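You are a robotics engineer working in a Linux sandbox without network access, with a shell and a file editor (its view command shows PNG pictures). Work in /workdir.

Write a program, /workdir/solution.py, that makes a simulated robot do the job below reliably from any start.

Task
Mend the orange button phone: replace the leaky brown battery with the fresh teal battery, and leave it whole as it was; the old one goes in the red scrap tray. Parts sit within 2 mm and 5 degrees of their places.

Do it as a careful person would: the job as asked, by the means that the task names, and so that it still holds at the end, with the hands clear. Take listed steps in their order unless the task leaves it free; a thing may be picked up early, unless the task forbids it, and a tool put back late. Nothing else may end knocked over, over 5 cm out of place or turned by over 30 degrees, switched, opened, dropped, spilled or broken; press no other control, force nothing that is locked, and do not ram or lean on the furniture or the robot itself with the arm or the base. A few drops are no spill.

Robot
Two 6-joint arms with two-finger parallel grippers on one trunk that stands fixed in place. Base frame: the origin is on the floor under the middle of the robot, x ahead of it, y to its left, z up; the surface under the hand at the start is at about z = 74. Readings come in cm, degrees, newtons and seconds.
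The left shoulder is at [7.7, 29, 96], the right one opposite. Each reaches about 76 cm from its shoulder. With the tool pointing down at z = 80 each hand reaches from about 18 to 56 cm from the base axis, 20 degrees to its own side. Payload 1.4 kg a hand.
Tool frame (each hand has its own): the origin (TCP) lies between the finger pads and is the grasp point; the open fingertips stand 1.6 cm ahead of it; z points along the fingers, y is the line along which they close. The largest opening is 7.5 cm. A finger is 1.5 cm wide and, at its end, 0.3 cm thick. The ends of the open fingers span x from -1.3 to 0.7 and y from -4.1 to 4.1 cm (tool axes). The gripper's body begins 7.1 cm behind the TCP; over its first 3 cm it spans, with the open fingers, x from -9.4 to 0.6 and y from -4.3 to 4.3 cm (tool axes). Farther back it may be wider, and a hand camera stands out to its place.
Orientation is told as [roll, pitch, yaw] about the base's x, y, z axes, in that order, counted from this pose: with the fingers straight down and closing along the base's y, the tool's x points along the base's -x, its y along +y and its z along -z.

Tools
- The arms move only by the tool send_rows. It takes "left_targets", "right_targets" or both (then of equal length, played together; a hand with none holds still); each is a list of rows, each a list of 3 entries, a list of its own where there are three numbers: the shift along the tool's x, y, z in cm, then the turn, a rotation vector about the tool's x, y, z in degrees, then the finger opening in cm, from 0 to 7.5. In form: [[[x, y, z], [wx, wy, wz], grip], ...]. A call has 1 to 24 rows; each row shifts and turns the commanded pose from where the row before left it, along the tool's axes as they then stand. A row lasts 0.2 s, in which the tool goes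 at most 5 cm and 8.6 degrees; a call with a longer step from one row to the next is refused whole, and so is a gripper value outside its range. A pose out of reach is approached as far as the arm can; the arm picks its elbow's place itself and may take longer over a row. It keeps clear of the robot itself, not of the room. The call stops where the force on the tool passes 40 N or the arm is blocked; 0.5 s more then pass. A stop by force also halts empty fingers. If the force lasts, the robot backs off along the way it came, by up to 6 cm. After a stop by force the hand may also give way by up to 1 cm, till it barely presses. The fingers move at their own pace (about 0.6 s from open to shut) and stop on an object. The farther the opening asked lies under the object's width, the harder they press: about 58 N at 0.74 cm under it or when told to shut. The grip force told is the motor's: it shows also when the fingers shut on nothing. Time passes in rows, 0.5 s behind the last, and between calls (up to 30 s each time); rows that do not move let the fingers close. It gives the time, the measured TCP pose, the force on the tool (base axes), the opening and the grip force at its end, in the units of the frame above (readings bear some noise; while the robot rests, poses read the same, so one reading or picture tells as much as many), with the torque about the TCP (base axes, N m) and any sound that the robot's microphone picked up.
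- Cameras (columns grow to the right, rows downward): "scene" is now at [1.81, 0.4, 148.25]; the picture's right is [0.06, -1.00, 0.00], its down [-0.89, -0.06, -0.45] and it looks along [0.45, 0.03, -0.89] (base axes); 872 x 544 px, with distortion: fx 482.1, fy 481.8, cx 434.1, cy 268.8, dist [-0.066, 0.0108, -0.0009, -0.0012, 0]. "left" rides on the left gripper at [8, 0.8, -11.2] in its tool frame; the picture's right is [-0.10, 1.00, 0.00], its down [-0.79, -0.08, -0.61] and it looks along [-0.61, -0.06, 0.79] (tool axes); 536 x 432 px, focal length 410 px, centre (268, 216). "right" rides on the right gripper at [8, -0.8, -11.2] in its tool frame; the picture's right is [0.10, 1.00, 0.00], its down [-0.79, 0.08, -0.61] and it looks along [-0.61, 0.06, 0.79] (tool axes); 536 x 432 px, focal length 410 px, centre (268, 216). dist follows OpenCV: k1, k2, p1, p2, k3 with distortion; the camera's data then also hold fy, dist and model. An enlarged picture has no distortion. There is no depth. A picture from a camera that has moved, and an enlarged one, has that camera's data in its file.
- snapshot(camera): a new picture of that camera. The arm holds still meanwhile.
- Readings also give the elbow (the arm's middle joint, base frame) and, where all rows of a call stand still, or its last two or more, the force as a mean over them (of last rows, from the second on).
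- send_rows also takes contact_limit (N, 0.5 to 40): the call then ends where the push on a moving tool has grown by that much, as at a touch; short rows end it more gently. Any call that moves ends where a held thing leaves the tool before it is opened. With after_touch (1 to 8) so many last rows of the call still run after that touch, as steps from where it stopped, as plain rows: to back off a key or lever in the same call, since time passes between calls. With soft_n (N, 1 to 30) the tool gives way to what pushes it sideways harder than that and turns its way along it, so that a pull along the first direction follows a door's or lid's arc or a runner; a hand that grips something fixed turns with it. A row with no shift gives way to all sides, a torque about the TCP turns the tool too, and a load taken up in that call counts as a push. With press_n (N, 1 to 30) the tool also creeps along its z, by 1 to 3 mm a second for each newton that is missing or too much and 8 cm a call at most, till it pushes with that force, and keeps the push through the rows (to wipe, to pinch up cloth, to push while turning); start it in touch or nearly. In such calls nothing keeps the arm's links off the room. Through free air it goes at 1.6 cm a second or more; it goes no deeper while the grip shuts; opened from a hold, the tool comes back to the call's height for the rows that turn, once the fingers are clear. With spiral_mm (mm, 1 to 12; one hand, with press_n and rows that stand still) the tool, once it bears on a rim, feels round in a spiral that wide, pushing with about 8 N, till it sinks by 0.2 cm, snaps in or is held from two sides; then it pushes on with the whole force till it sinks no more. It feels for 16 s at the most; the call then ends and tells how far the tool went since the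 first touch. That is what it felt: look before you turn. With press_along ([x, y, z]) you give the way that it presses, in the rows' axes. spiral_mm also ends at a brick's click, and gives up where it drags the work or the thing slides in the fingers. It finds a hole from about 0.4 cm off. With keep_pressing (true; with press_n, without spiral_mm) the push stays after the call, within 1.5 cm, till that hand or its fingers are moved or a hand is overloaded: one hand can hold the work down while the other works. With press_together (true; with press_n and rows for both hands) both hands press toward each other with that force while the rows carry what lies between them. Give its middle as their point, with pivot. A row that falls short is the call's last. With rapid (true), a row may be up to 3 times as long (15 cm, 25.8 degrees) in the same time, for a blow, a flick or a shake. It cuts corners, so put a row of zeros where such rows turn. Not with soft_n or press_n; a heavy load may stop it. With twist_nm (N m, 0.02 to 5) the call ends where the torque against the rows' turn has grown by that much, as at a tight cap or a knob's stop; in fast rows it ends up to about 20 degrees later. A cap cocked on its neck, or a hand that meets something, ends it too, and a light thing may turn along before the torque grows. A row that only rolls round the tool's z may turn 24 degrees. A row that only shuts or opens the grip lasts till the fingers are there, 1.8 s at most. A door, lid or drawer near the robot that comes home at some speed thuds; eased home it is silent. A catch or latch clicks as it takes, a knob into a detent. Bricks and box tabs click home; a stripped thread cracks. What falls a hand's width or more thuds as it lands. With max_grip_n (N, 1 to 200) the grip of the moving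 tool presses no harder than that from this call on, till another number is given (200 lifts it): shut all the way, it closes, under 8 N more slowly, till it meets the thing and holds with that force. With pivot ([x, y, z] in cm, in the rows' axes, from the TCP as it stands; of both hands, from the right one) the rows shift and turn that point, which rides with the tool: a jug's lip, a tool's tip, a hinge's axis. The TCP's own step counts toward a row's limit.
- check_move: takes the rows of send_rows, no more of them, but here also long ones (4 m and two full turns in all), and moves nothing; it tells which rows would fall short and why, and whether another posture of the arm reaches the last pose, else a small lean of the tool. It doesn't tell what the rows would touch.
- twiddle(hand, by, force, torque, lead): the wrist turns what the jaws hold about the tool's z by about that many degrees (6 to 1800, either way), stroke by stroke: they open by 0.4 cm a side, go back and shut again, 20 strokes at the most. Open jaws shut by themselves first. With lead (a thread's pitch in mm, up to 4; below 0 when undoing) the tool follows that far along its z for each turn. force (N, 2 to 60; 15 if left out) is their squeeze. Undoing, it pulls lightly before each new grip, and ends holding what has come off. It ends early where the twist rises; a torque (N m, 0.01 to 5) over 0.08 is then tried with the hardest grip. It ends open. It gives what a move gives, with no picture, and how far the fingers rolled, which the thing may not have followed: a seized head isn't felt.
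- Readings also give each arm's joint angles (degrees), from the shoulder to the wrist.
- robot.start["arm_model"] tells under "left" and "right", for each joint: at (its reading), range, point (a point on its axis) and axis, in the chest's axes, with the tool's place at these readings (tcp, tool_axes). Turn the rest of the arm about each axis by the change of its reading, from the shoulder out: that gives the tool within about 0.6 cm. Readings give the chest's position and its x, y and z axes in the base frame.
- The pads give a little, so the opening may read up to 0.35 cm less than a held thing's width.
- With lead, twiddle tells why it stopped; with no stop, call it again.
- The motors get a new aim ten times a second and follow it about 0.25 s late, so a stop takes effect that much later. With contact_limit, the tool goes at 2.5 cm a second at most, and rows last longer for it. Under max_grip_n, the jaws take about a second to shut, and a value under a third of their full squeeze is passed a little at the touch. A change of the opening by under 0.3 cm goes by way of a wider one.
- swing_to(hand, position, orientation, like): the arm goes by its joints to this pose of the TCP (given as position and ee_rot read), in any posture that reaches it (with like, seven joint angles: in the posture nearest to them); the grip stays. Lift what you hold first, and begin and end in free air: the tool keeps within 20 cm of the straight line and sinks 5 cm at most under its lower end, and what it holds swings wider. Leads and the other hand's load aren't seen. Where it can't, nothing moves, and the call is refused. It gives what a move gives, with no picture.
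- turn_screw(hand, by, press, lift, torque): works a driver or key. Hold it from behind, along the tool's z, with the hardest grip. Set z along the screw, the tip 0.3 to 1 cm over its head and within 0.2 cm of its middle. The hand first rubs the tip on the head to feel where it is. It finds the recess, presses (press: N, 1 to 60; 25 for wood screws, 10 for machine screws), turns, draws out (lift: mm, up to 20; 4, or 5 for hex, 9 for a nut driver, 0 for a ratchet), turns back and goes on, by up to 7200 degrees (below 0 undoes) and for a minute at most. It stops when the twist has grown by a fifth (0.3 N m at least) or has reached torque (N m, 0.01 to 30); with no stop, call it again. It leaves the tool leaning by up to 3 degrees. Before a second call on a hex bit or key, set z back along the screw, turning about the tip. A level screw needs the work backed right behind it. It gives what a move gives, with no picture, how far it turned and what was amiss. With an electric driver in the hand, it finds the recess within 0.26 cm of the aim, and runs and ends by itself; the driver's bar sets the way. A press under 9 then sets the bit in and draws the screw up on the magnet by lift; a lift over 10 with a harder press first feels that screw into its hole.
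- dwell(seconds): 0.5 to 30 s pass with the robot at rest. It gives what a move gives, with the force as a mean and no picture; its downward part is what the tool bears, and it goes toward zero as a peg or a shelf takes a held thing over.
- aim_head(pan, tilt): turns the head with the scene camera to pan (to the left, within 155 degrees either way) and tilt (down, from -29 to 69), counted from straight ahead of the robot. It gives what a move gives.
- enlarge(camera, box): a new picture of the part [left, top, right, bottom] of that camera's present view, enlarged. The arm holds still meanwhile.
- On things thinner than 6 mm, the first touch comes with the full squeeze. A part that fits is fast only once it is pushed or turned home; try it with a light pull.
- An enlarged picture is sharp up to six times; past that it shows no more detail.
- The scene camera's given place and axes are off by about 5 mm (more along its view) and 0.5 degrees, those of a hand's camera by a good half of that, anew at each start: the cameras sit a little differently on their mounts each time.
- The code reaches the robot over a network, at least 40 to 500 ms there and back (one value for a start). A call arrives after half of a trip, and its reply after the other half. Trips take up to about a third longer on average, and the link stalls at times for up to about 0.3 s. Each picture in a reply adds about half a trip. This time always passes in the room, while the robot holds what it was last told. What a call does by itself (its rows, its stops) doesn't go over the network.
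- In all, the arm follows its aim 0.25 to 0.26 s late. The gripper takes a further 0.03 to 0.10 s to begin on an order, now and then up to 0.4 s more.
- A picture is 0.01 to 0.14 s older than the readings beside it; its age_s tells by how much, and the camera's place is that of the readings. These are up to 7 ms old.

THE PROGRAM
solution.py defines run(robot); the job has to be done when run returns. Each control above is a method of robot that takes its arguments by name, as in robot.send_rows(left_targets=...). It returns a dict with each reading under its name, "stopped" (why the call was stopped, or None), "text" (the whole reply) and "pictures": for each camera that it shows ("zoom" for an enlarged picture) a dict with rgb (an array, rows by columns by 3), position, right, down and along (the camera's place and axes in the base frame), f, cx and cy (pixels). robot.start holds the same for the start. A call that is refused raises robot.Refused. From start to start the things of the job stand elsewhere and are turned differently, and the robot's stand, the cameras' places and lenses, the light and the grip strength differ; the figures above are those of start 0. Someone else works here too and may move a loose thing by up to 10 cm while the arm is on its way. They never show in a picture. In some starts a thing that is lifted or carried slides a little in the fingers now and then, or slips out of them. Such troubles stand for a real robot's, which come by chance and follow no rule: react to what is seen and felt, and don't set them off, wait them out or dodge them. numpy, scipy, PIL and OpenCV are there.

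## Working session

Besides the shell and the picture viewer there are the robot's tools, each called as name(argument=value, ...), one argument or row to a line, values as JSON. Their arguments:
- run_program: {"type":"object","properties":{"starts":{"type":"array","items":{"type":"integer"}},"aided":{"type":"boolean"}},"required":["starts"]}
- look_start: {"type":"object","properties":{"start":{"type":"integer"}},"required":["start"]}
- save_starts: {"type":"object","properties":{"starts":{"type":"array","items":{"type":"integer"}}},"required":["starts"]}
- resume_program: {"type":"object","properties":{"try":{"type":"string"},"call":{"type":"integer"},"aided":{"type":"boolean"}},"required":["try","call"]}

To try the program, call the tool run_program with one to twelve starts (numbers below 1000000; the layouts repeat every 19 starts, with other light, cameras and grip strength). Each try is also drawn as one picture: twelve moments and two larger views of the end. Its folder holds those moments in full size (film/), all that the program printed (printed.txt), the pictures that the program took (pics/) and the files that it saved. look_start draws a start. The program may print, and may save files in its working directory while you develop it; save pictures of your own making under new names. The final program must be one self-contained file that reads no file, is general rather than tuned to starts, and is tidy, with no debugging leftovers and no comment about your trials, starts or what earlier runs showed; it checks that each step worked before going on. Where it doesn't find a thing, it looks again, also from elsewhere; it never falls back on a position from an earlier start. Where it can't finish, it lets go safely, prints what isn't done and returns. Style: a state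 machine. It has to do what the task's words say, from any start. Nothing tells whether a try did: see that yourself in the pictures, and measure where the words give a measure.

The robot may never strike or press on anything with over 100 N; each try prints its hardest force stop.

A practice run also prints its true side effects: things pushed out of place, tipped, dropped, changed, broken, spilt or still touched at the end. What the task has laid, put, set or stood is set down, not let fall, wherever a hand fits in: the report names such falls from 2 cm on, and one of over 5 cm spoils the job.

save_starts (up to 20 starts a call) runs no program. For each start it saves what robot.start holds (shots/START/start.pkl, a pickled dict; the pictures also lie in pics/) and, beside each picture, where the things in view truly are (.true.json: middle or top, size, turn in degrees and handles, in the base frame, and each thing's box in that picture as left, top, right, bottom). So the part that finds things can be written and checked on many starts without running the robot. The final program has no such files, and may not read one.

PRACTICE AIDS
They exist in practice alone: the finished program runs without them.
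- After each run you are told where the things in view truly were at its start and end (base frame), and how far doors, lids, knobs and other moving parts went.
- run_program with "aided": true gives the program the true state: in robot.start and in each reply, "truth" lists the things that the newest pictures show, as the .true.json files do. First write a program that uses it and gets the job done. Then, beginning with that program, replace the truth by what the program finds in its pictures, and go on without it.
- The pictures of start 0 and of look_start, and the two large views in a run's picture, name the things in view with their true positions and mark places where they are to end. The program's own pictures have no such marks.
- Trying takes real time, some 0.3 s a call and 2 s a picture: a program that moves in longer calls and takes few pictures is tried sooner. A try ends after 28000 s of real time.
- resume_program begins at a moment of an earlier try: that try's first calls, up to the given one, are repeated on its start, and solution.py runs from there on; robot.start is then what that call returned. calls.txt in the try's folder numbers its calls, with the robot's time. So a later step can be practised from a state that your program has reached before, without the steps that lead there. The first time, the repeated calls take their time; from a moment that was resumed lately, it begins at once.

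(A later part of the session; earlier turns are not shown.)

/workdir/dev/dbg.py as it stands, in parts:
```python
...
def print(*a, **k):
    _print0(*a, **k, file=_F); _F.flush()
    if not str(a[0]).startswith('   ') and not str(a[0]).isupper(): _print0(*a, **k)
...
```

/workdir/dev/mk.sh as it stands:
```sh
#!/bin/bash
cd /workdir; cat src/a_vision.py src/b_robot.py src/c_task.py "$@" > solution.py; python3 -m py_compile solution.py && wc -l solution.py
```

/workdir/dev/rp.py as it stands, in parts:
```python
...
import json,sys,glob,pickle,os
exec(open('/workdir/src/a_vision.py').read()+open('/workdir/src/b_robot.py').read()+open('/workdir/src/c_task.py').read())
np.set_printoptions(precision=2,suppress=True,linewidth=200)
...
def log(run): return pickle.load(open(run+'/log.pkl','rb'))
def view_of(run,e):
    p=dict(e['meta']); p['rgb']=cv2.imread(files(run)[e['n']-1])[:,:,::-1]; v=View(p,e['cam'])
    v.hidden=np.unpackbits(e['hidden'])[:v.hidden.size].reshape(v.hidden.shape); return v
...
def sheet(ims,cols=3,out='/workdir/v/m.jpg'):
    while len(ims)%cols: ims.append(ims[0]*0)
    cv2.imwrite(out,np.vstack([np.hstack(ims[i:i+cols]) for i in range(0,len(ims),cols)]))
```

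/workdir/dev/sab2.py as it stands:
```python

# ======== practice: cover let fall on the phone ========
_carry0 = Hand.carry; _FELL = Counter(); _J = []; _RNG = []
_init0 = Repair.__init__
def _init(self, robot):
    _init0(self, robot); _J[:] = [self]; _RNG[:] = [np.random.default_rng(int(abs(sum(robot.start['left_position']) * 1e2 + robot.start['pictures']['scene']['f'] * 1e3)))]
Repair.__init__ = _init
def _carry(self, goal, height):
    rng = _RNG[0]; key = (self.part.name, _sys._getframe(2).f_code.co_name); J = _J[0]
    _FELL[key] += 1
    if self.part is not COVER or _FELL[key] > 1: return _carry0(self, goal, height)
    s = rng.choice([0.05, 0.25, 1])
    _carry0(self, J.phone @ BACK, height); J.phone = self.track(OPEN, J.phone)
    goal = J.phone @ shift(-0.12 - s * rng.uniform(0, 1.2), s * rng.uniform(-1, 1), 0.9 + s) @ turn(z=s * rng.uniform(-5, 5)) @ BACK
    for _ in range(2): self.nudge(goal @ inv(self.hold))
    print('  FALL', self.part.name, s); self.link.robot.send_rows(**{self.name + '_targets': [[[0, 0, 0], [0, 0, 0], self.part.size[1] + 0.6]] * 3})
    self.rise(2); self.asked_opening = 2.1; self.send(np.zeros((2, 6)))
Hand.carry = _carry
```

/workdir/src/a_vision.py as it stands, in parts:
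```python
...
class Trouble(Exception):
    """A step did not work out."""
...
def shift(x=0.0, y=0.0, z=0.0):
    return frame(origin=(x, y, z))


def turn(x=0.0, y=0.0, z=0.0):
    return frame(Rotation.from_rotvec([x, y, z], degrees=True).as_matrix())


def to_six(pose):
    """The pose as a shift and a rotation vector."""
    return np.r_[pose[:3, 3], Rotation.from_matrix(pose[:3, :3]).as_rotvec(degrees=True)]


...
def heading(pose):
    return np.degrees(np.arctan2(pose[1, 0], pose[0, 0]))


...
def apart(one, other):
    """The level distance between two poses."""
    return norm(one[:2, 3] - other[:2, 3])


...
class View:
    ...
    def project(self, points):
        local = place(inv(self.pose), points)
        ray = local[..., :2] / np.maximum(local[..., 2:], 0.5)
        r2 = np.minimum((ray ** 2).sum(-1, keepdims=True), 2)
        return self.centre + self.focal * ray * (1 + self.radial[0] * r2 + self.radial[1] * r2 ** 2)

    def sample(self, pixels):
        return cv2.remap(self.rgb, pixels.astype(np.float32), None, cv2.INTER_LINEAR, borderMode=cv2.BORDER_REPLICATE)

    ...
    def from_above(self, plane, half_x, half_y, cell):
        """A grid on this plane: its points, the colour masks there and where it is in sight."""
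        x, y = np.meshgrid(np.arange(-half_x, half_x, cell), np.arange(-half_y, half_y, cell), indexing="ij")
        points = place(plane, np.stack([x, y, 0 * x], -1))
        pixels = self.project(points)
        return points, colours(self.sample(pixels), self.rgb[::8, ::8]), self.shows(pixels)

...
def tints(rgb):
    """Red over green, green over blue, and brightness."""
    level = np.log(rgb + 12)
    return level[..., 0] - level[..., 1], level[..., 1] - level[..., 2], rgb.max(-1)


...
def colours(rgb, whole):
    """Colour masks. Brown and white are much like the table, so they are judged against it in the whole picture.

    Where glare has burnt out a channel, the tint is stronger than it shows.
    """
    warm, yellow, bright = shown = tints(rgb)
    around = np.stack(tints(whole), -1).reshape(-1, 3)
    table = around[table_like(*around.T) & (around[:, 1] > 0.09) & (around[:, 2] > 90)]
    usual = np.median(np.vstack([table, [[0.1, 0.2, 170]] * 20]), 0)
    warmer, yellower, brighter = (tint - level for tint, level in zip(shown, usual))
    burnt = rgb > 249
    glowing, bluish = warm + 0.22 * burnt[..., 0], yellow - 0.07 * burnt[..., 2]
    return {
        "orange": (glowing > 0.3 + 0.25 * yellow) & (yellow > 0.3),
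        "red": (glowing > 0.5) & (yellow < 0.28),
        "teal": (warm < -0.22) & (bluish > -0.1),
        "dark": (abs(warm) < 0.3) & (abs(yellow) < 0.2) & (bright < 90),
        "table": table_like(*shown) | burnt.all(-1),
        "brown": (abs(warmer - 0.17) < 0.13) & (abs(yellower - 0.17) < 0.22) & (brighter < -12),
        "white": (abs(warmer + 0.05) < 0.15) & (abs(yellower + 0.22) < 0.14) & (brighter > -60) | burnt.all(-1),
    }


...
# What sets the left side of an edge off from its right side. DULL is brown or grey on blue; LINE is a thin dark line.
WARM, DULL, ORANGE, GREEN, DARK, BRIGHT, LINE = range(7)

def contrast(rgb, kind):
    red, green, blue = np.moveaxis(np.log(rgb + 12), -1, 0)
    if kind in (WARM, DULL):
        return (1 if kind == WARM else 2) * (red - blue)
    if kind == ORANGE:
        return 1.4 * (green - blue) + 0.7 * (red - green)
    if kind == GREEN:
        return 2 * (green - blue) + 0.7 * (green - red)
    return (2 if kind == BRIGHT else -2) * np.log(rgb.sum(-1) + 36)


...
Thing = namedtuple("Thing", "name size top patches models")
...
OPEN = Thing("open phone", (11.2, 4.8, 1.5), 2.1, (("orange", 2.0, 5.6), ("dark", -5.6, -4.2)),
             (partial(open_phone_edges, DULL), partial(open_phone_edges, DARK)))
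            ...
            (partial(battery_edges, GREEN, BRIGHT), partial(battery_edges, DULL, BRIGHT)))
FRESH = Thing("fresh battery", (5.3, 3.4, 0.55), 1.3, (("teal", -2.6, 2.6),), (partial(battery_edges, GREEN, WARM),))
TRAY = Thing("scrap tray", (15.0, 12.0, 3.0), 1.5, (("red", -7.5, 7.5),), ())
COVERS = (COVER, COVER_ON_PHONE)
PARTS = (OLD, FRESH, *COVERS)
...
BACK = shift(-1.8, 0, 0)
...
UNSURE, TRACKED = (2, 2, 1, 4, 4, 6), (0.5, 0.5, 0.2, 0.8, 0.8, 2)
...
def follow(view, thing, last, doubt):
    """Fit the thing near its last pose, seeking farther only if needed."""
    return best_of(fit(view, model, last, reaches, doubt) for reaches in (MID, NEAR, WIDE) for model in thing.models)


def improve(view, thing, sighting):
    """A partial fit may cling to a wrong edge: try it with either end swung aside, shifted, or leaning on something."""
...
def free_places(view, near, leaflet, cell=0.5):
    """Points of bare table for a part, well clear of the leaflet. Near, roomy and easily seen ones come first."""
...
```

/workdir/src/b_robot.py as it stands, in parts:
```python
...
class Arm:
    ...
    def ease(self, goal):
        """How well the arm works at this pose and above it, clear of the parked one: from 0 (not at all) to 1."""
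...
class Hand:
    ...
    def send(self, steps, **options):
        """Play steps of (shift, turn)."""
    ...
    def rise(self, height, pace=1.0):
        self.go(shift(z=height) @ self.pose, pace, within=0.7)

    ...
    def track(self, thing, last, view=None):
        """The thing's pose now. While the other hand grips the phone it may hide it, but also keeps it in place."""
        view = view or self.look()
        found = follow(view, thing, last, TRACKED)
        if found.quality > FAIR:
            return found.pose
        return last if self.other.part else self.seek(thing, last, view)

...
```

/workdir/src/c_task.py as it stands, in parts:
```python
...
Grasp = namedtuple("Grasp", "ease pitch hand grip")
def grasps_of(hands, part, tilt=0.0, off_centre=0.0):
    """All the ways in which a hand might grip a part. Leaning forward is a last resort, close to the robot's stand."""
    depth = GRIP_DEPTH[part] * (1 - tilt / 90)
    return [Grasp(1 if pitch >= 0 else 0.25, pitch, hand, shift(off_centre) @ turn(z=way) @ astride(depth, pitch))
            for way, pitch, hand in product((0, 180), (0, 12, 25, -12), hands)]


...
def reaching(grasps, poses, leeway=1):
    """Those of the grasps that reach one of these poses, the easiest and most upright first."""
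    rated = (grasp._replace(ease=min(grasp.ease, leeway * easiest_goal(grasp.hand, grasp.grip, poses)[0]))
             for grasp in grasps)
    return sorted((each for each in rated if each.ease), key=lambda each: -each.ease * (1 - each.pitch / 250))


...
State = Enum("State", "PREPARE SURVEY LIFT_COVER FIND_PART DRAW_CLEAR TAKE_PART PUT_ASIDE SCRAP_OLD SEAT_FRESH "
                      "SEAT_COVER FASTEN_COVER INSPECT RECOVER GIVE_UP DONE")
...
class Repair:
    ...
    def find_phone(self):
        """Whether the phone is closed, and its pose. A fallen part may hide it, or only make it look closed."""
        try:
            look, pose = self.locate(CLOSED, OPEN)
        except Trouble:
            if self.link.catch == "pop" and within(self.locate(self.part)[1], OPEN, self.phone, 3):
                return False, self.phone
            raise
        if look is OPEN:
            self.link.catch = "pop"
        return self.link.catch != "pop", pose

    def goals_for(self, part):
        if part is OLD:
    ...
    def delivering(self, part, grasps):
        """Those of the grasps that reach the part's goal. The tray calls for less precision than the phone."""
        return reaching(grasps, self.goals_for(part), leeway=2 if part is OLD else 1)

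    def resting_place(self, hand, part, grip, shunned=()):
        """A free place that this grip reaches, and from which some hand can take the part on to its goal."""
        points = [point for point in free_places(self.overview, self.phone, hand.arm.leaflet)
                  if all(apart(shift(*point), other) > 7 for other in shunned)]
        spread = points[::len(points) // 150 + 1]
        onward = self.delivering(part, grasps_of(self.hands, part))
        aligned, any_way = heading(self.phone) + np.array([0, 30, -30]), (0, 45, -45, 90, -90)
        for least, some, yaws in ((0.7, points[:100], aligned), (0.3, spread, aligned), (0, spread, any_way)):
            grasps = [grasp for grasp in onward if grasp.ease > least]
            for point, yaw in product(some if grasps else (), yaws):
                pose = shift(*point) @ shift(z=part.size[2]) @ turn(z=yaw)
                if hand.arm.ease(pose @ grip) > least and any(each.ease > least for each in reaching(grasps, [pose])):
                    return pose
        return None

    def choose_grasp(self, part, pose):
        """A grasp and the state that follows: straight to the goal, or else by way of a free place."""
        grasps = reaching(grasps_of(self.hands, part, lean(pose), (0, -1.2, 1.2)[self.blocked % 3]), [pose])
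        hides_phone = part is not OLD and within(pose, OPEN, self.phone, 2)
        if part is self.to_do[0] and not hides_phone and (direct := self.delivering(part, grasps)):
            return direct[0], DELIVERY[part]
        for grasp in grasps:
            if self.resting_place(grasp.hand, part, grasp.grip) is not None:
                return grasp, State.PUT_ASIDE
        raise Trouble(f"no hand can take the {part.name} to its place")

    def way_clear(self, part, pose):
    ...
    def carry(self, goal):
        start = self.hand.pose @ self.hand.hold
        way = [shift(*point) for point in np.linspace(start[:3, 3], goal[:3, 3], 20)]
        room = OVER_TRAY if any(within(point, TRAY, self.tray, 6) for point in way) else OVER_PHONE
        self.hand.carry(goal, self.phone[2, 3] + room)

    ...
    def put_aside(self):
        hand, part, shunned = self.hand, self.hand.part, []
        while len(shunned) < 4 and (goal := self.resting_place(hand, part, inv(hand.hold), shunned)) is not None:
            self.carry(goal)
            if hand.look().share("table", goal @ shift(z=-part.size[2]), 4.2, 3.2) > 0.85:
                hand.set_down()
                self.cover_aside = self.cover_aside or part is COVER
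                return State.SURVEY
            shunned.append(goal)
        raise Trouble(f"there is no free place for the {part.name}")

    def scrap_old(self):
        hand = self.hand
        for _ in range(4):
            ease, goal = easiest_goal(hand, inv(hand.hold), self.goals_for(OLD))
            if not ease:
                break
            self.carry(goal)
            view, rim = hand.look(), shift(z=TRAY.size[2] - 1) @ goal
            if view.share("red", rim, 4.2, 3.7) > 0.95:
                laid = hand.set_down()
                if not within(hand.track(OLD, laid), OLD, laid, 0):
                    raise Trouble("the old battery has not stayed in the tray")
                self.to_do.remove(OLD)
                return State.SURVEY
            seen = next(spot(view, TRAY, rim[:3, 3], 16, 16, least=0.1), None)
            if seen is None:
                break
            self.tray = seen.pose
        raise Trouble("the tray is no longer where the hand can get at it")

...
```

View /workdir/v/m.jpg

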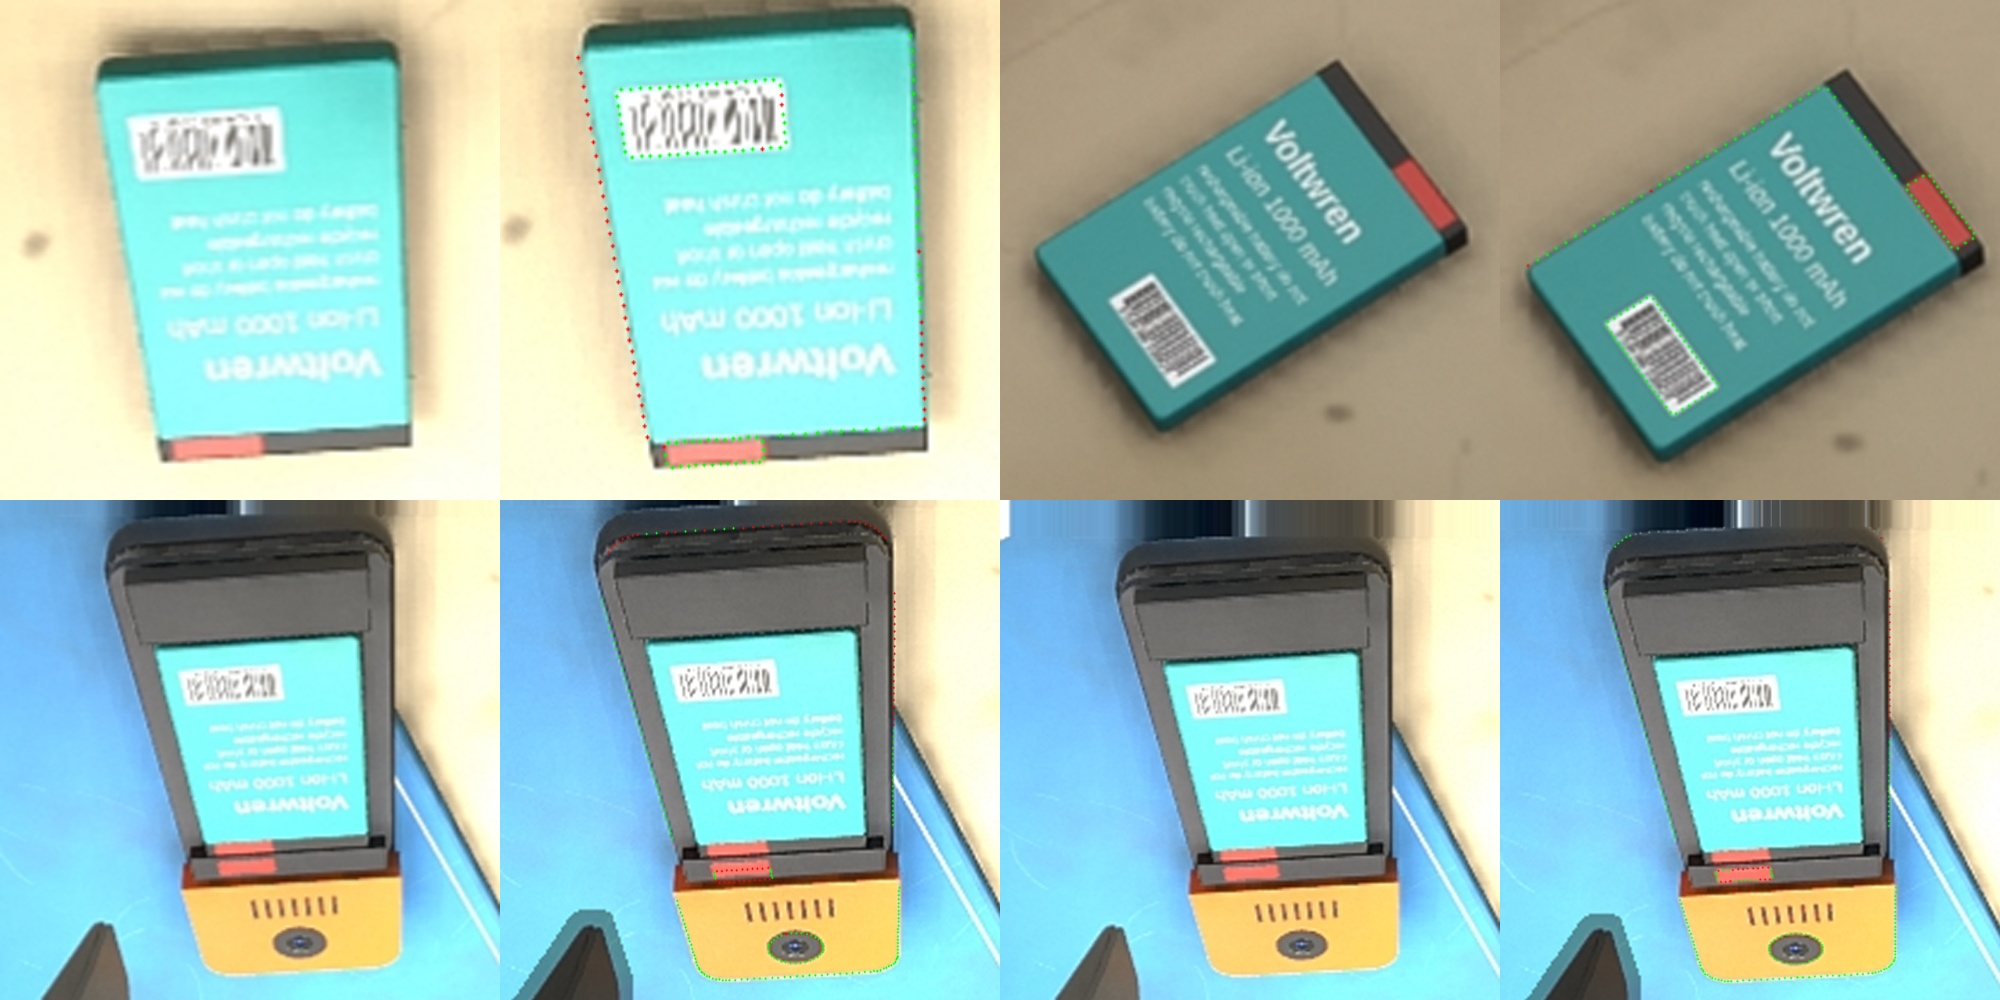

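```bash
cd /workdir; cp -r src v/src_bak7; python3 - <<'EOF'
import sys
sys.path.insert(0,'dev'); from ed import Ed
with Ed('src/a_vision.py') as e:
    e.rep('''WARM, DULL, ORANGE, GREEN, DARK, BRIGHT, LINE = range(7)''','''WARM, COOL, DULL, ORANGE, GREEN, DARK, BRIGHT, LINE = range(8)''')
    e.rep('''    if kind in (WARM, DULL):
        return (1 if kind == WARM else 2) * (red - blue)
''','''    if kind in (WARM, COOL, DULL):
        return {WARM: 1, COOL: -1, DULL: 2}[kind] * (red - blue)
''')
    e.rep('''FRESH = Thing("fresh battery", (5.3, 3.4, 0.55), 1.3, (("teal", -2.6, 2.6),), (partial(battery_edges, GREEN, WARM),))
''','''FRESH = Thing("fresh battery", (5.3, 3.4, 0.55), 1.3, (("teal", -2.6, 2.6),),
              (partial(battery_edges, GREEN, WARM), partial(battery_edges, COOL, WARM)))
''')
with Ed('src/c_task.py') as e:
    e.rep('''        if look is OPEN:
            self.link.catch = "pop"
''','''        if look is OPEN:
            self.link.catch = "pop"
        else:
            self.cover_aside = False
''')
    e.rep('''    def resting_place(self, hand, part, grip, shunned=()):
        """A free place that this grip reaches, and from which some hand can take the part on to its goal."""
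        points = [point for point in free_places(self.overview, self.phone, hand.arm.leaflet)
                  if all(apart(shift(*point), other) > 7 for other in shunned)]
        spread = points[::len(points) // 150 + 1]
        onward = self.delivering(part, grasps_of(self.hands, part))
        aligned, any_way = heading(self.phone) + np.array([0, 30, -30]), (0, 45, -45, 90, -90)
        for least, some, yaws in ((0.7, points[:100], aligned), (0.3, spread, aligned), (0, spread, any_way)):
            grasps = [grasp for grasp in onward if grasp.ease > least]
            for point, yaw in product(some if grasps else (), yaws):
                pose = shift(*point) @ shift(z=part.size[2]) @ turn(z=yaw)
                if hand.arm.ease(pose @ grip) > least and any(each.ease > least for each in reaching(grasps, [pose])):
                    return pose
        return None
''','''    def resting_place(self, part, grasps, shunned=()):
        """One of the grasps, and a free place that it reaches and from which some hand can take the part onward."""
        points = [point for point in free_places(self.overview, self.phone, self.hand.arm.leaflet)
                  if all(apart(shift(*point), other) > 7 for other in shunned)]
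        spread = points[::len(points) // 150 + 1]
        onward = self.delivering(part, grasps_of(self.hands, part))
        aligned, any_way = heading(self.phone) + np.array([0, 30, -30]), (0, 45, -45, 90, -90)
        for least, some, yaws in ((0.7, points[:100], aligned), (0.3, spread, aligned), (0, spread, any_way)):
            now, later = ([grasp for grasp in each if grasp.ease > least] for each in (grasps, onward))
            for grasp, point, yaw in product(now if later else (), some, yaws):
                pose = shift(*point) @ shift(z=part.size[2]) @ turn(z=yaw)
                if all(any(each.ease > least for each in reaching(either, [pose])) for either in ([grasp], later)):
                    return grasp, pose
        raise Trouble(f"no hand can take the {part.name} to a free place")
''')
    e.rep('''        for grasp in grasps:
            if self.resting_place(grasp.hand, part, grasp.grip) is not None:
                return grasp, State.PUT_ASIDE
        raise Trouble(f"no hand can take the {part.name} to its place")
''','''        return self.resting_place(part, grasps)[0], State.PUT_ASIDE
''')
    e.rep('''        while len(shunned) < 4 and (goal := self.resting_place(hand, part, inv(hand.hold), shunned)) is not None:
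            self.carry(goal)
''','''        for _ in range(4):
            _, goal = self.resting_place(part, [Grasp(1, 0, hand, inv(hand.hold))], shunned)
            self.carry(goal)
''')
EOF
cat > dev/t81.py <<'EOF'
exec(open('/workdir/dev/rp.py').read())
run='/workdir/runs/055_start194'
for e in log(run):
    if e['thing']=='fresh battery' and e['kind']=='follow' and e['doubt']==UNSURE:
        v=view_of(run,e); s=improve(v,FRESH,follow(v,FRESH,e['guess'],UNSURE)); print(e['n'],'%.2f %.2f'%(e['q'],s.quality),to_six(e['pose']),to_six(s.pose))
e=[e for e in log(run) if e['n']==110][1]; v=view_of(run,e)
pts,m,seen=v.from_above(e['pose']@shift(3.8),1.5,2,0.1); rgb=v.sample(v.project(pts)).reshape(-1,3); print(np.percentile(rgb,[20,50,80],axis=0), m['orange'].mean())
EOF
python3 dev/t81.py
```

```text
72 0.98 0.98 [ 38.93 -19.28  75.66   0.95  -0.71 -22.82] [ 38.93 -19.28  75.66   0.95  -0.71 -22.82]
118 0.99 0.99 [ 38.64  -3.04  75.84   1.38   0.2  -44.23] [ 38.64  -3.04  75.84   1.38   0.2  -44.23]
132 0.67 0.99 [ 37.97   7.9   74.56  -1.    -1.87 -56.29] [ 38.01   7.85  74.46  -1.16  -2.39 -56.28]
140 0.41 0.99 [ 37.13   9.09  74.95   0.89   0.42 -56.2 ] [ 37.98   7.85  74.46  -1.14  -2.41 -56.28]
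148 0.42 0.99 [ 37.27   8.84  76.05  -0.49  -2.01 -56.19] [ 38.01   7.86  74.49  -1.25  -2.3  -56.29]
156 0.71 0.99 [ 38.03   7.87  74.58  -0.95  -2.05 -56.15] [ 38.05   7.83  74.5   -1.01  -2.49 -56.12]
164 0.73 0.99 [ 37.96   7.9   74.52  -0.84  -2.05 -56.29] [ 37.99   7.86  74.45  -0.92  -2.41 -56.3 ]
172 0.66 0.97 [ 37.94   7.81  74.58  -0.74  -1.93 -56.26] [ 37.97   7.76  74.48  -1.01  -2.35 -56.32]
180 0.36 0.99 [ 37.14   9.05  74.93   1.17   0.32 -55.98] [ 37.97   7.85  74.5   -1.07  -2.18 -56.31]
[[252.2  203.5  106.46]
 [254.42 211.88 111.53]
 [255.   215.87 117.86]] 0.0175
```

```bash
cd /workdir; cat > dev/t82.py <<'EOF'
exec(open('/workdir/dev/rp.py').read())
import random
fs=[f for r in glob.glob('/workdir/runs/0[345]*') for f in glob.glob(r+'/pics/*.png') if 'left' in f or 'right' in f]
random.seed(1); random.shuffle(fs); print(len(fs)); out=[]
for f in fs[:5000]:
    rgb=cv2.imread(f)[::2,::2,::-1].astype('f4'); m=colours(rgb,rgb[::4,::4]); w,y,b=tints(rgb)
    new=(rgb[...,0]>249)&(y>0.5)&~m['orange']
    out.append((new.mean(),f))
out.sort(reverse=True); ims=[]; seen=set()
for s,f in out:
    r=f.split('/')[3]
    if r in seen: continue
    seen.add(r); print('%.3f'%s,f)
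    rgb=cv2.imread(f)[:,:,::-1].astype('f4'); m=colours(rgb,rgb[::8,::8]); w,y,b=tints(rgb); new=(rgb[...,0]>249)&(y>0.5)&~m['orange']
    im=cv2.imread(f); im[new&((np.indices(new.shape).sum(0)//3)%2==0)]=(255,0,255); ims.append(cv2.resize(im,(400,322)))
    if len(ims)==12: break
sheet(ims,4)
EOF
python3 dev/t82.py
```

```text
12699
0.045 /workdir/runs/055_start194/pics/315_left.png
0.010 /workdir/runs/054_start194/pics/000_left.png
0.006 /workdir/runs/053_start194/pics/094_left.png
0.000 /workdir/runs/055_start208/pics/339_right.png
0.000 /workdir/runs/055_start207/pics/379_right.png
0.000 /workdir/runs/055_start206/pics/398_right.png
0.000 /workdir/runs/055_start204/pics/325_right.png
0.000 /workdir/runs/055_start203/pics/348_left.png
0.000 /workdir/runs/055_start202/pics/337_right.png
0.000 /workdir/runs/055_start201/pics/333_right.png
0.000 /workdir/runs/055_start200/pics/371_right.png
0.000 /workdir/runs/055_start199/pics/339_right.png
```

View /workdir/v/m.jpg

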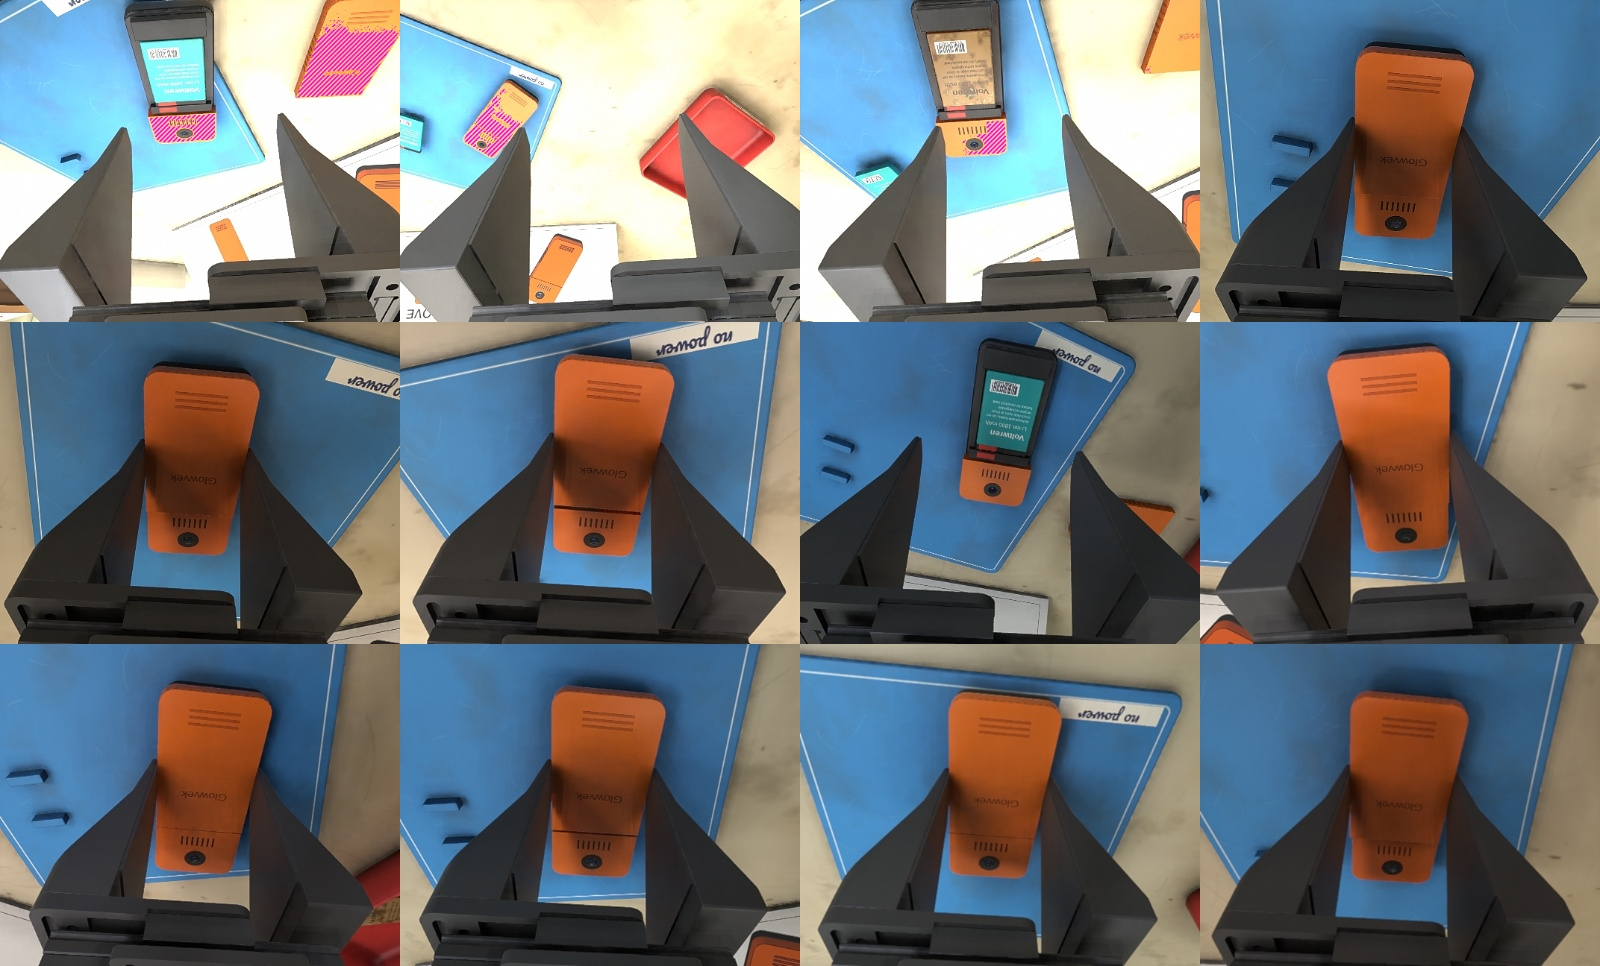

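```bash
cd /workdir; python3 - <<'EOF'
import sys
sys.path.insert(0,'dev'); from ed import Ed
with Ed('src/a_vision.py') as e:
    e.rep('''        "orange": (glowing > 0.3 + 0.25 * yellow) & (yellow > 0.3),''','''        "orange": (glowing > 0.3 + 0.25 * yellow) & (yellow > 0.3) | burnt[..., 0] & (yellow > 0.5),''')
with Ed('dev/sab2.py') as e:
    e.rep('''    self.rise(2); self.asked_opening = 2.1; self.send(np.zeros((2, 6)))''','''    part, self.part, self.asked_opening = self.part, None, 5.8
    self.rise(2); self.part = part; self.asked_opening = 2.1; self.send(np.zeros((4, 6)))''')
    e.rep('''    _carry0(self, J.phone @ BACK, height); J.phone = self.track(OPEN, J.phone)
''','''    _carry0(self, J.phone @ shift(-1) @ BACK, height); J.phone = self.track(OPEN, J.phone)
''')
EOF
dev/mk.sh dev/dbg.py dev/sab2.py; awk 'length>120' src/*.py
```

```text
1501 solution.py
```

run_program(
  starts=[186,194,204,206,209,210,211,212,213,214,215,216],
  aided=true,
)

```text
start 186: the program ran to its end; ended at 411 s after 316 calls; force stops 0; side effects: none; picture: runs/056_start186/film.png
truly, at the start (base frame, cm): orange button phone middle [40.7, -4.9, 75.3], turned -104.0 degrees; fresh teal battery middle [39.6, -15.9, 75.6], turned -103.0 degrees; orange battery cover middle [39.0, -4.5, 75.7], turned -104.0 degrees; scrap top [28.8, 18.3, 74.4], turned -67.0 degrees; red scrap tray middle [28.8, 18.3, 75.5], turned -67.0 degrees; blue repair pad middle [38.1, -9.1, 74.6], turned -103.0 degrees; battery leaflet middle [65.6, -21.7, 87.3], turned -88.0 degrees
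truly, at the end (base frame, cm): orange button phone middle [40.5, -4.9, 75.3], turned -107.0 degrees; orange battery cover middle [38.7, -4.4, 75.7], turned -107.0 degrees; leaky brown battery middle [29.9, 17.9, 74.7], turned -45.0 degrees; scrap top [28.8, 18.3, 74.4], turned -67.0 degrees; red scrap tray middle [28.8, 18.3, 75.5], turned -67.0 degrees; blue repair pad middle [38.1, -9.1, 74.6], turned -103.0 degrees; battery leaflet middle [65.6, -21.7, 87.3], turned -88.0 degrees
  trouble: the cover left the fingers
  trouble: the cover left the fingers
The phone has its fresh battery and is closed; the old battery is in the scrap tray.
pictures 128

start 194: the program ran to its end; ended at 425 s after 323 calls; force stops 0; side effects: none; picture: runs/056_start194/film.png
truly, at the start (base frame, cm): orange button phone middle [38.1, -7.1, 75.3], turned -136.0 degrees; fresh teal battery middle [38.9, -19.4, 75.6], turned -118.0 degrees; orange battery cover middle [36.8, -5.9, 75.7], turned -136.0 degrees; blue repair pad middle [39.1, -12.5, 74.6], turned -118.0 degrees; red scrap tray middle [45.0, 19.9, 75.5], turned -127.0 degrees; battery leaflet middle [69.5, -14.0, 87.3], turned -92.0 degrees
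truly, at the end (base frame, cm): orange button phone middle [38.0, -7.0, 75.3], turned -138.0 degrees; orange battery cover middle [36.8, -5.7, 75.7], turned -138.0 degrees; leaky brown battery middle [46.4, 21.4, 74.7], turned -87.0 degrees; scrap top [45.1, 20.3, 74.4], turned -126.0 degrees; red scrap tray middle [45.1, 20.3, 75.5], turned -126.0 degrees; blue repair pad middle [39.1, -12.5, 74.6], turned -118.0 degrees
  trouble: the cover left the fingers
  trouble: the cover left the fingers
The phone has its fresh battery and is closed; the old battery is in the scrap tray.
pictures 126

start 204: the program ran to its end; ended at 378 s after 317 calls; force stops 0; side effects: none; picture: runs/056_start204/film.png
truly, at the start (base frame, cm): orange button phone middle [34.5, -15.7, 75.3], turned -84.0 degrees; fresh teal battery middle [39.6, -26.2, 75.6], turned -98.0 degrees; orange battery cover middle [32.8, -15.9, 75.7], turned -84.0 degrees; scrap top [35.6, 10.1, 74.4], turned -84.0 degrees; red scrap tray middle [35.6, 10.1, 75.5], turned -84.0 degrees; blue repair pad middle [37.5, -19.6, 74.6], turned -98.0 degrees; battery leaflet middle [62.9, -25.4, 87.3], turned -88.0 degrees
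truly, at the end (base frame, cm): orange button phone middle [34.1, -14.8, 75.3], turned -85.0 degrees; fresh teal battery middle [32.6, -15.0, 75.6], turned -85.0 degrees; orange battery cover middle [32.3, -15.0, 75.7], turned -85.0 degrees; leaky brown battery middle [35.6, 10.4, 74.7], turned -135.0 degrees; scrap top [35.6, 10.1, 74.4], turned -84.0 degrees; blue repair pad middle [37.5, -19.7, 74.6], turned -98.0 degrees; red scrap tray middle [35.6, 10.1, 75.5], turned -84.0 degrees; battery leaflet middle [62.9, -25.4, 87.3], turned -88.0 degrees
  trouble: the cover left the fingers
  trouble: the cover left the fingers
  trouble: the cover is not seen properly in the fingers
The phone has its fresh battery and is closed; the old battery is in the scrap tray.
pictures 128

start 206: the program ran to its end; ended at 554 s after 369 calls; force stops 0; side effects: none; picture: runs/056_start206/film.png
truly, at the start (base frame, cm): orange button phone middle [38.1, -6.4, 75.3], turned -121.0 degrees; fresh teal battery middle [42.1, -16.7, 75.6], turned -107.0 degrees; orange battery cover middle [36.6, -5.5, 75.7], turned -121.0 degrees; scrap top [45.4, 14.2, 74.4], turned -58.0 degrees; blue repair pad middle [41.0, -9.9, 74.6], turned -107.0 degrees; red scrap tray middle [45.4, 14.2, 75.5], turned -58.0 degrees; battery leaflet middle [73.2, -12.9, 87.3], turned -97.0 degrees
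truly, at the end (base frame, cm): orange button phone middle [38.0, -6.3, 75.3], turned -131.0 degrees; orange battery cover middle [36.7, -5.1, 75.7], turned -131.0 degrees; leaky brown battery middle [46.0, 13.8, 74.7], turned -91.0 degrees; scrap top [45.5, 14.5, 74.4], turned -58.0 degrees; blue repair pad middle [41.0, -9.9, 74.6], turned -107.0 degrees; red scrap tray middle [45.5, 14.5, 75.5], turned -58.0 degrees
  trouble: the left hand does not see the open phone
  trouble: the cover left the fingers
The phone has its fresh battery and is closed; the old battery is in the scrap tray.
pictures 155

start 209: the program ran to its end; ended at 709 s after 515 calls; force stops 0; side effects: none; picture: runs/056_start209/film.png
truly, at the start (base frame, cm): orange button phone middle [37.4, -5.7, 75.3], turned -124.0 degrees; fresh teal battery middle [38.5, -13.6, 75.6], turned -122.0 degrees; orange battery cover middle [35.9, -4.7, 75.7], turned -124.0 degrees; scrap top [33.9, 23.1, 74.4], turned -90.0 degrees; blue repair pad middle [39.2, -6.7, 74.6], turned -122.0 degrees; red scrap tray middle [33.9, 23.1, 75.5], turned -90.0 degrees; battery leaflet middle [71.4, -16.7, 87.3], turned -77.0 degrees
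truly, at the end (base frame, cm): orange button phone middle [35.8, -6.8, 75.3], turned -127.0 degrees; orange battery cover middle [34.4, -5.7, 75.7], turned -127.0 degrees; leaky brown battery middle [34.3, 24.2, 74.7], turned -92.0 degrees; scrap top [33.9, 23.1, 74.4], turned -90.0 degrees; red scrap tray middle [33.9, 23.1, 75.5], turned -90.0 degrees; blue repair pad middle [39.2, -6.7, 74.6], turned -122.0 degrees
  trouble: the cover left the fingers
  trouble: something is in the fingers' way at the fresh battery
  trouble: something is in the fingers' way at the fresh battery
  trouble: something is in the fingers' way at the fresh battery
  trouble: something is in the fingers' way at the fresh battery
  trouble: something is in the fingers' way at the fresh battery
  trouble: the cover left the fingers
The phone has its fresh battery and is closed; the old battery is in the scrap tray.
pictures 211

start 210: the program ran to its end; ended at 392 s after 307 calls; force stops 0; side effects: none; picture: runs/056_start210/film.png
truly, at the start (base frame, cm): orange button phone middle [37.1, -4.2, 75.3], turned -127.0 degrees; fresh teal battery middle [37.8, -16.9, 75.6], turned -115.0 degrees; orange battery cover middle [35.7, -3.2, 75.7], turned -127.0 degrees; scrap top [27.7, 19.2, 74.4], turned -91.0 degrees; red scrap tray middle [27.7, 19.2, 75.5], turned -91.0 degrees; blue repair pad middle [37.7, -10.0, 74.6], turned -115.0 degrees; battery leaflet middle [69.7, -0.2, 87.3], turned -95.0 degrees
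truly, at the end (base frame, cm): orange button phone middle [37.1, -3.6, 75.3], turned -134.0 degrees; orange battery cover middle [35.8, -2.3, 75.7], turned -134.0 degrees; leaky brown battery middle [28.3, 18.9, 74.7], turned -114.0 degrees; scrap top [27.7, 19.2, 74.4], turned -91.0 degrees; red scrap tray middle [27.7, 19.2, 75.5], turned -91.0 degrees; blue repair pad middle [37.7, -10.0, 74.6], turned -115.0 degrees
  trouble: the cover left the fingers
  trouble: the cover left the fingers
The phone has its fresh battery and is closed; the old battery is in the scrap tray.
pictures 122

start 211: the program ran to its end; ended at 544 s after 346 calls; force stops 0; side effects: none; picture: runs/056_start211/film.png
truly, at the start (base frame, cm): orange button phone middle [42.8, -2.8, 75.3], turned -113.0 degrees; fresh teal battery middle [46.6, -13.8, 75.6], turned -98.0 degrees; orange battery cover middle [41.2, -2.1, 75.7], turned -113.0 degrees; scrap top [56.4, 14.7, 74.4], turned -77.0 degrees; blue repair pad middle [44.5, -7.2, 74.6], turned -98.0 degrees; red scrap tray middle [56.4, 14.7, 75.5], turned -77.0 degrees
truly, at the end (base frame, cm): orange button phone middle [42.7, -1.8, 75.3], turned -111.0 degrees; orange battery cover middle [41.0, -1.1, 75.7], turned -111.0 degrees; leaky brown battery middle [57.0, 15.6, 74.7], turned -92.0 degrees; scrap top [56.4, 14.7, 74.4], turned -77.0 degrees; blue repair pad middle [44.5, -7.2, 74.6], turned -98.0 degrees; red scrap tray middle [56.4, 14.7, 75.5], turned -77.0 degrees
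  trouble: the cover left the fingers
  trouble: the cover left the fingers
  trouble: the right hand does not see the cover
The phone has its fresh battery and is closed; the old battery is in the scrap tray.
pictures 143

start 212: the program ran to its end; ended at 387 s after 303 calls; force stops 0; side effects: none; picture: runs/056_start212/film.png
truly, at the start (base frame, cm): orange button phone middle [38.1, -11.9, 75.3], turned -75.0 degrees; fresh teal battery middle [39.3, -17.6, 75.6], turned -72.0 degrees; orange battery cover middle [36.4, -12.4, 75.7], turned -75.0 degrees; scrap top [37.7, 18.1, 74.4], turned -111.0 degrees; blue repair pad middle [34.5, -12.6, 74.6], turned -72.0 degrees; red scrap tray middle [37.7, 18.1, 75.5], turned -111.0 degrees; battery leaflet middle [63.7, -12.1, 87.3], turned -87.0 degrees
truly, at the end (base frame, cm): orange button phone middle [37.2, -11.2, 75.3], turned -68.0 degrees; orange battery cover middle [35.5, -11.9, 75.7], turned -68.0 degrees; leaky brown battery middle [37.6, 17.1, 74.7], turned -39.0 degrees; scrap top [37.7, 18.1, 74.4], turned -111.0 degrees; red scrap tray middle [37.7, 18.1, 75.5], turned -111.0 degrees; blue repair pad middle [34.5, -12.6, 74.6], turned -72.0 degrees
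  trouble: the cover left the fingers
  trouble: the cover left the fingers
The phone has its fresh battery and is closed; the old battery is in the scrap tray.
pictures 119

start 213: the program ran to its end; ended at 658 s after 362 calls; force stops 0; side effects: none; picture: runs/056_start213/film.png
truly, at the start (base frame, cm): orange button phone middle [38.1, -7.1, 75.3], turned -136.0 degrees; fresh teal battery middle [38.9, -19.4, 75.6], turned -118.0 degrees; orange battery cover middle [36.8, -5.9, 75.7], turned -136.0 degrees; blue repair pad middle [39.1, -12.5, 74.6], turned -118.0 degrees; red scrap tray middle [45.0, 19.9, 75.5], turned -127.0 degrees; battery leaflet middle [69.5, -14.0, 87.3], turned -92.0 degrees
truly, at the end (base frame, cm): orange button phone middle [38.6, -5.9, 75.3], turned -142.0 degrees; orange battery cover middle [37.5, -4.5, 75.7], turned -142.0 degrees; leaky brown battery middle [45.7, 20.2, 74.7], turned -87.0 degrees; scrap top [45.0, 19.9, 74.4], turned -127.0 degrees; red scrap tray middle [45.0, 19.9, 75.5], turned -127.0 degrees; blue repair pad middle [39.2, -12.5, 74.6], turned -118.0 degrees
  trouble: the cover left the fingers
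  trouble: the cover is not seen properly in the fingers
  trouble: the cover left the fingers
The phone has its fresh battery and is closed; the old battery is in the scrap tray.
pictures 139

start 214: the program ran to its end; ended at 414 s after 273 calls; force stops 0; side effects: none; picture: runs/056_start214/film.png
truly, at the start (base frame, cm): orange button phone middle [42.8, -4.7, 75.3], turned -71.0 degrees; fresh teal battery middle [47.5, -12.9, 75.6], turned -59.0 degrees; orange battery cover middle [41.1, -5.3, 75.7], turned -71.0 degrees; scrap top [48.6, 25.4, 74.4], turned -63.0 degrees; red scrap tray middle [48.6, 25.4, 75.5], turned -63.0 degrees; blue repair pad middle [41.7, -9.1, 74.6], turned -59.0 degrees
truly, at the end (base frame, cm): orange button phone middle [42.8, -5.7, 75.3], turned -66.0 degrees; orange battery cover middle [41.2, -6.5, 75.7], turned -65.0 degrees; leaky brown battery middle [50.7, 25.9, 74.7], turned -91.0 degrees; scrap top [48.6, 25.4, 74.4], turned -63.0 degrees; red scrap tray middle [48.6, 25.4, 75.5], turned -63.0 degrees; blue repair pad middle [41.8, -9.1, 74.6], turned -59.0 degrees
  trouble: the cover left the fingers
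  trouble: the cover left the fingers
  trouble: the cover is not seen properly in the fingers
The phone has its fresh battery and is closed; the old battery is in the scrap tray.
pictures 107

start 215: the program ran to its end; ended at 432 s after 333 calls; force stops 0; side effects: none; picture: runs/056_start215/film.png
truly, at the start (base frame, cm): orange button phone middle [41.1, -11.3, 75.3], turned -71.0 degrees; fresh teal battery middle [49.3, -21.3, 75.6], turned -81.0 degrees; orange battery cover middle [39.4, -11.9, 75.7], turned -71.0 degrees; scrap top [33.2, 10.1, 74.4], turned -92.0 degrees; red scrap tray middle [33.2, 10.1, 75.5], turned -92.0 degrees; blue repair pad middle [45.4, -15.6, 74.6], turned -81.0 degrees
truly, at the end (base frame, cm): orange button phone middle [41.0, -12.5, 75.3], turned -69.0 degrees; fresh teal battery middle [39.6, -13.1, 75.6], turned -69.0 degrees; orange battery cover middle [39.3, -13.2, 75.7], turned -69.0 degrees; leaky brown battery middle [33.4, 10.9, 74.7], turned -139.0 degrees; scrap top [33.2, 10.1, 74.4], turned -92.0 degrees; red scrap tray middle [33.2, 10.1, 75.5], turned -92.0 degrees; blue repair pad middle [45.4, -15.6, 74.6], turned -81.0 degrees
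  trouble: the cover left the fingers
  trouble: the cover left the fingers
The phone has its fresh battery and is closed; the old battery is in the scrap tray.
pictures 134

start 216: the program ran to its end; ended at 480 s after 331 calls; force stops 0; side effects: none; picture: runs/056_start216/film.png
truly, at the start (base frame, cm): orange button phone middle [50.0, -6.2, 75.3], turned -100.0 degrees; fresh teal battery middle [45.8, -14.0, 75.6], turned -113.0 degrees; orange battery cover middle [48.2, -5.9, 75.7], turned -100.0 degrees; blue repair pad middle [45.5, -7.1, 74.6], turned -113.0 degrees; red scrap tray middle [58.2, 16.9, 75.5], turned -97.0 degrees
truly, at the end (base frame, cm): orange button phone middle [50.2, -7.1, 75.3], turned -90.0 degrees; orange battery cover middle [48.4, -7.1, 75.7], turned -90.0 degrees; leaky brown battery middle [58.7, 16.2, 74.7], turned -93.0 degrees; scrap top [58.2, 16.9, 74.4], turned -97.0 degrees; blue repair pad middle [45.5, -7.1, 74.6], turned -113.0 degrees; red scrap tray middle [58.2, 16.9, 75.5], turned -97.0 degrees
  trouble: the cover left the fingers
  trouble: the cover left the fingers
The phone has its fresh battery and is closed; the old battery is in the scrap tray.
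pictures 129
```

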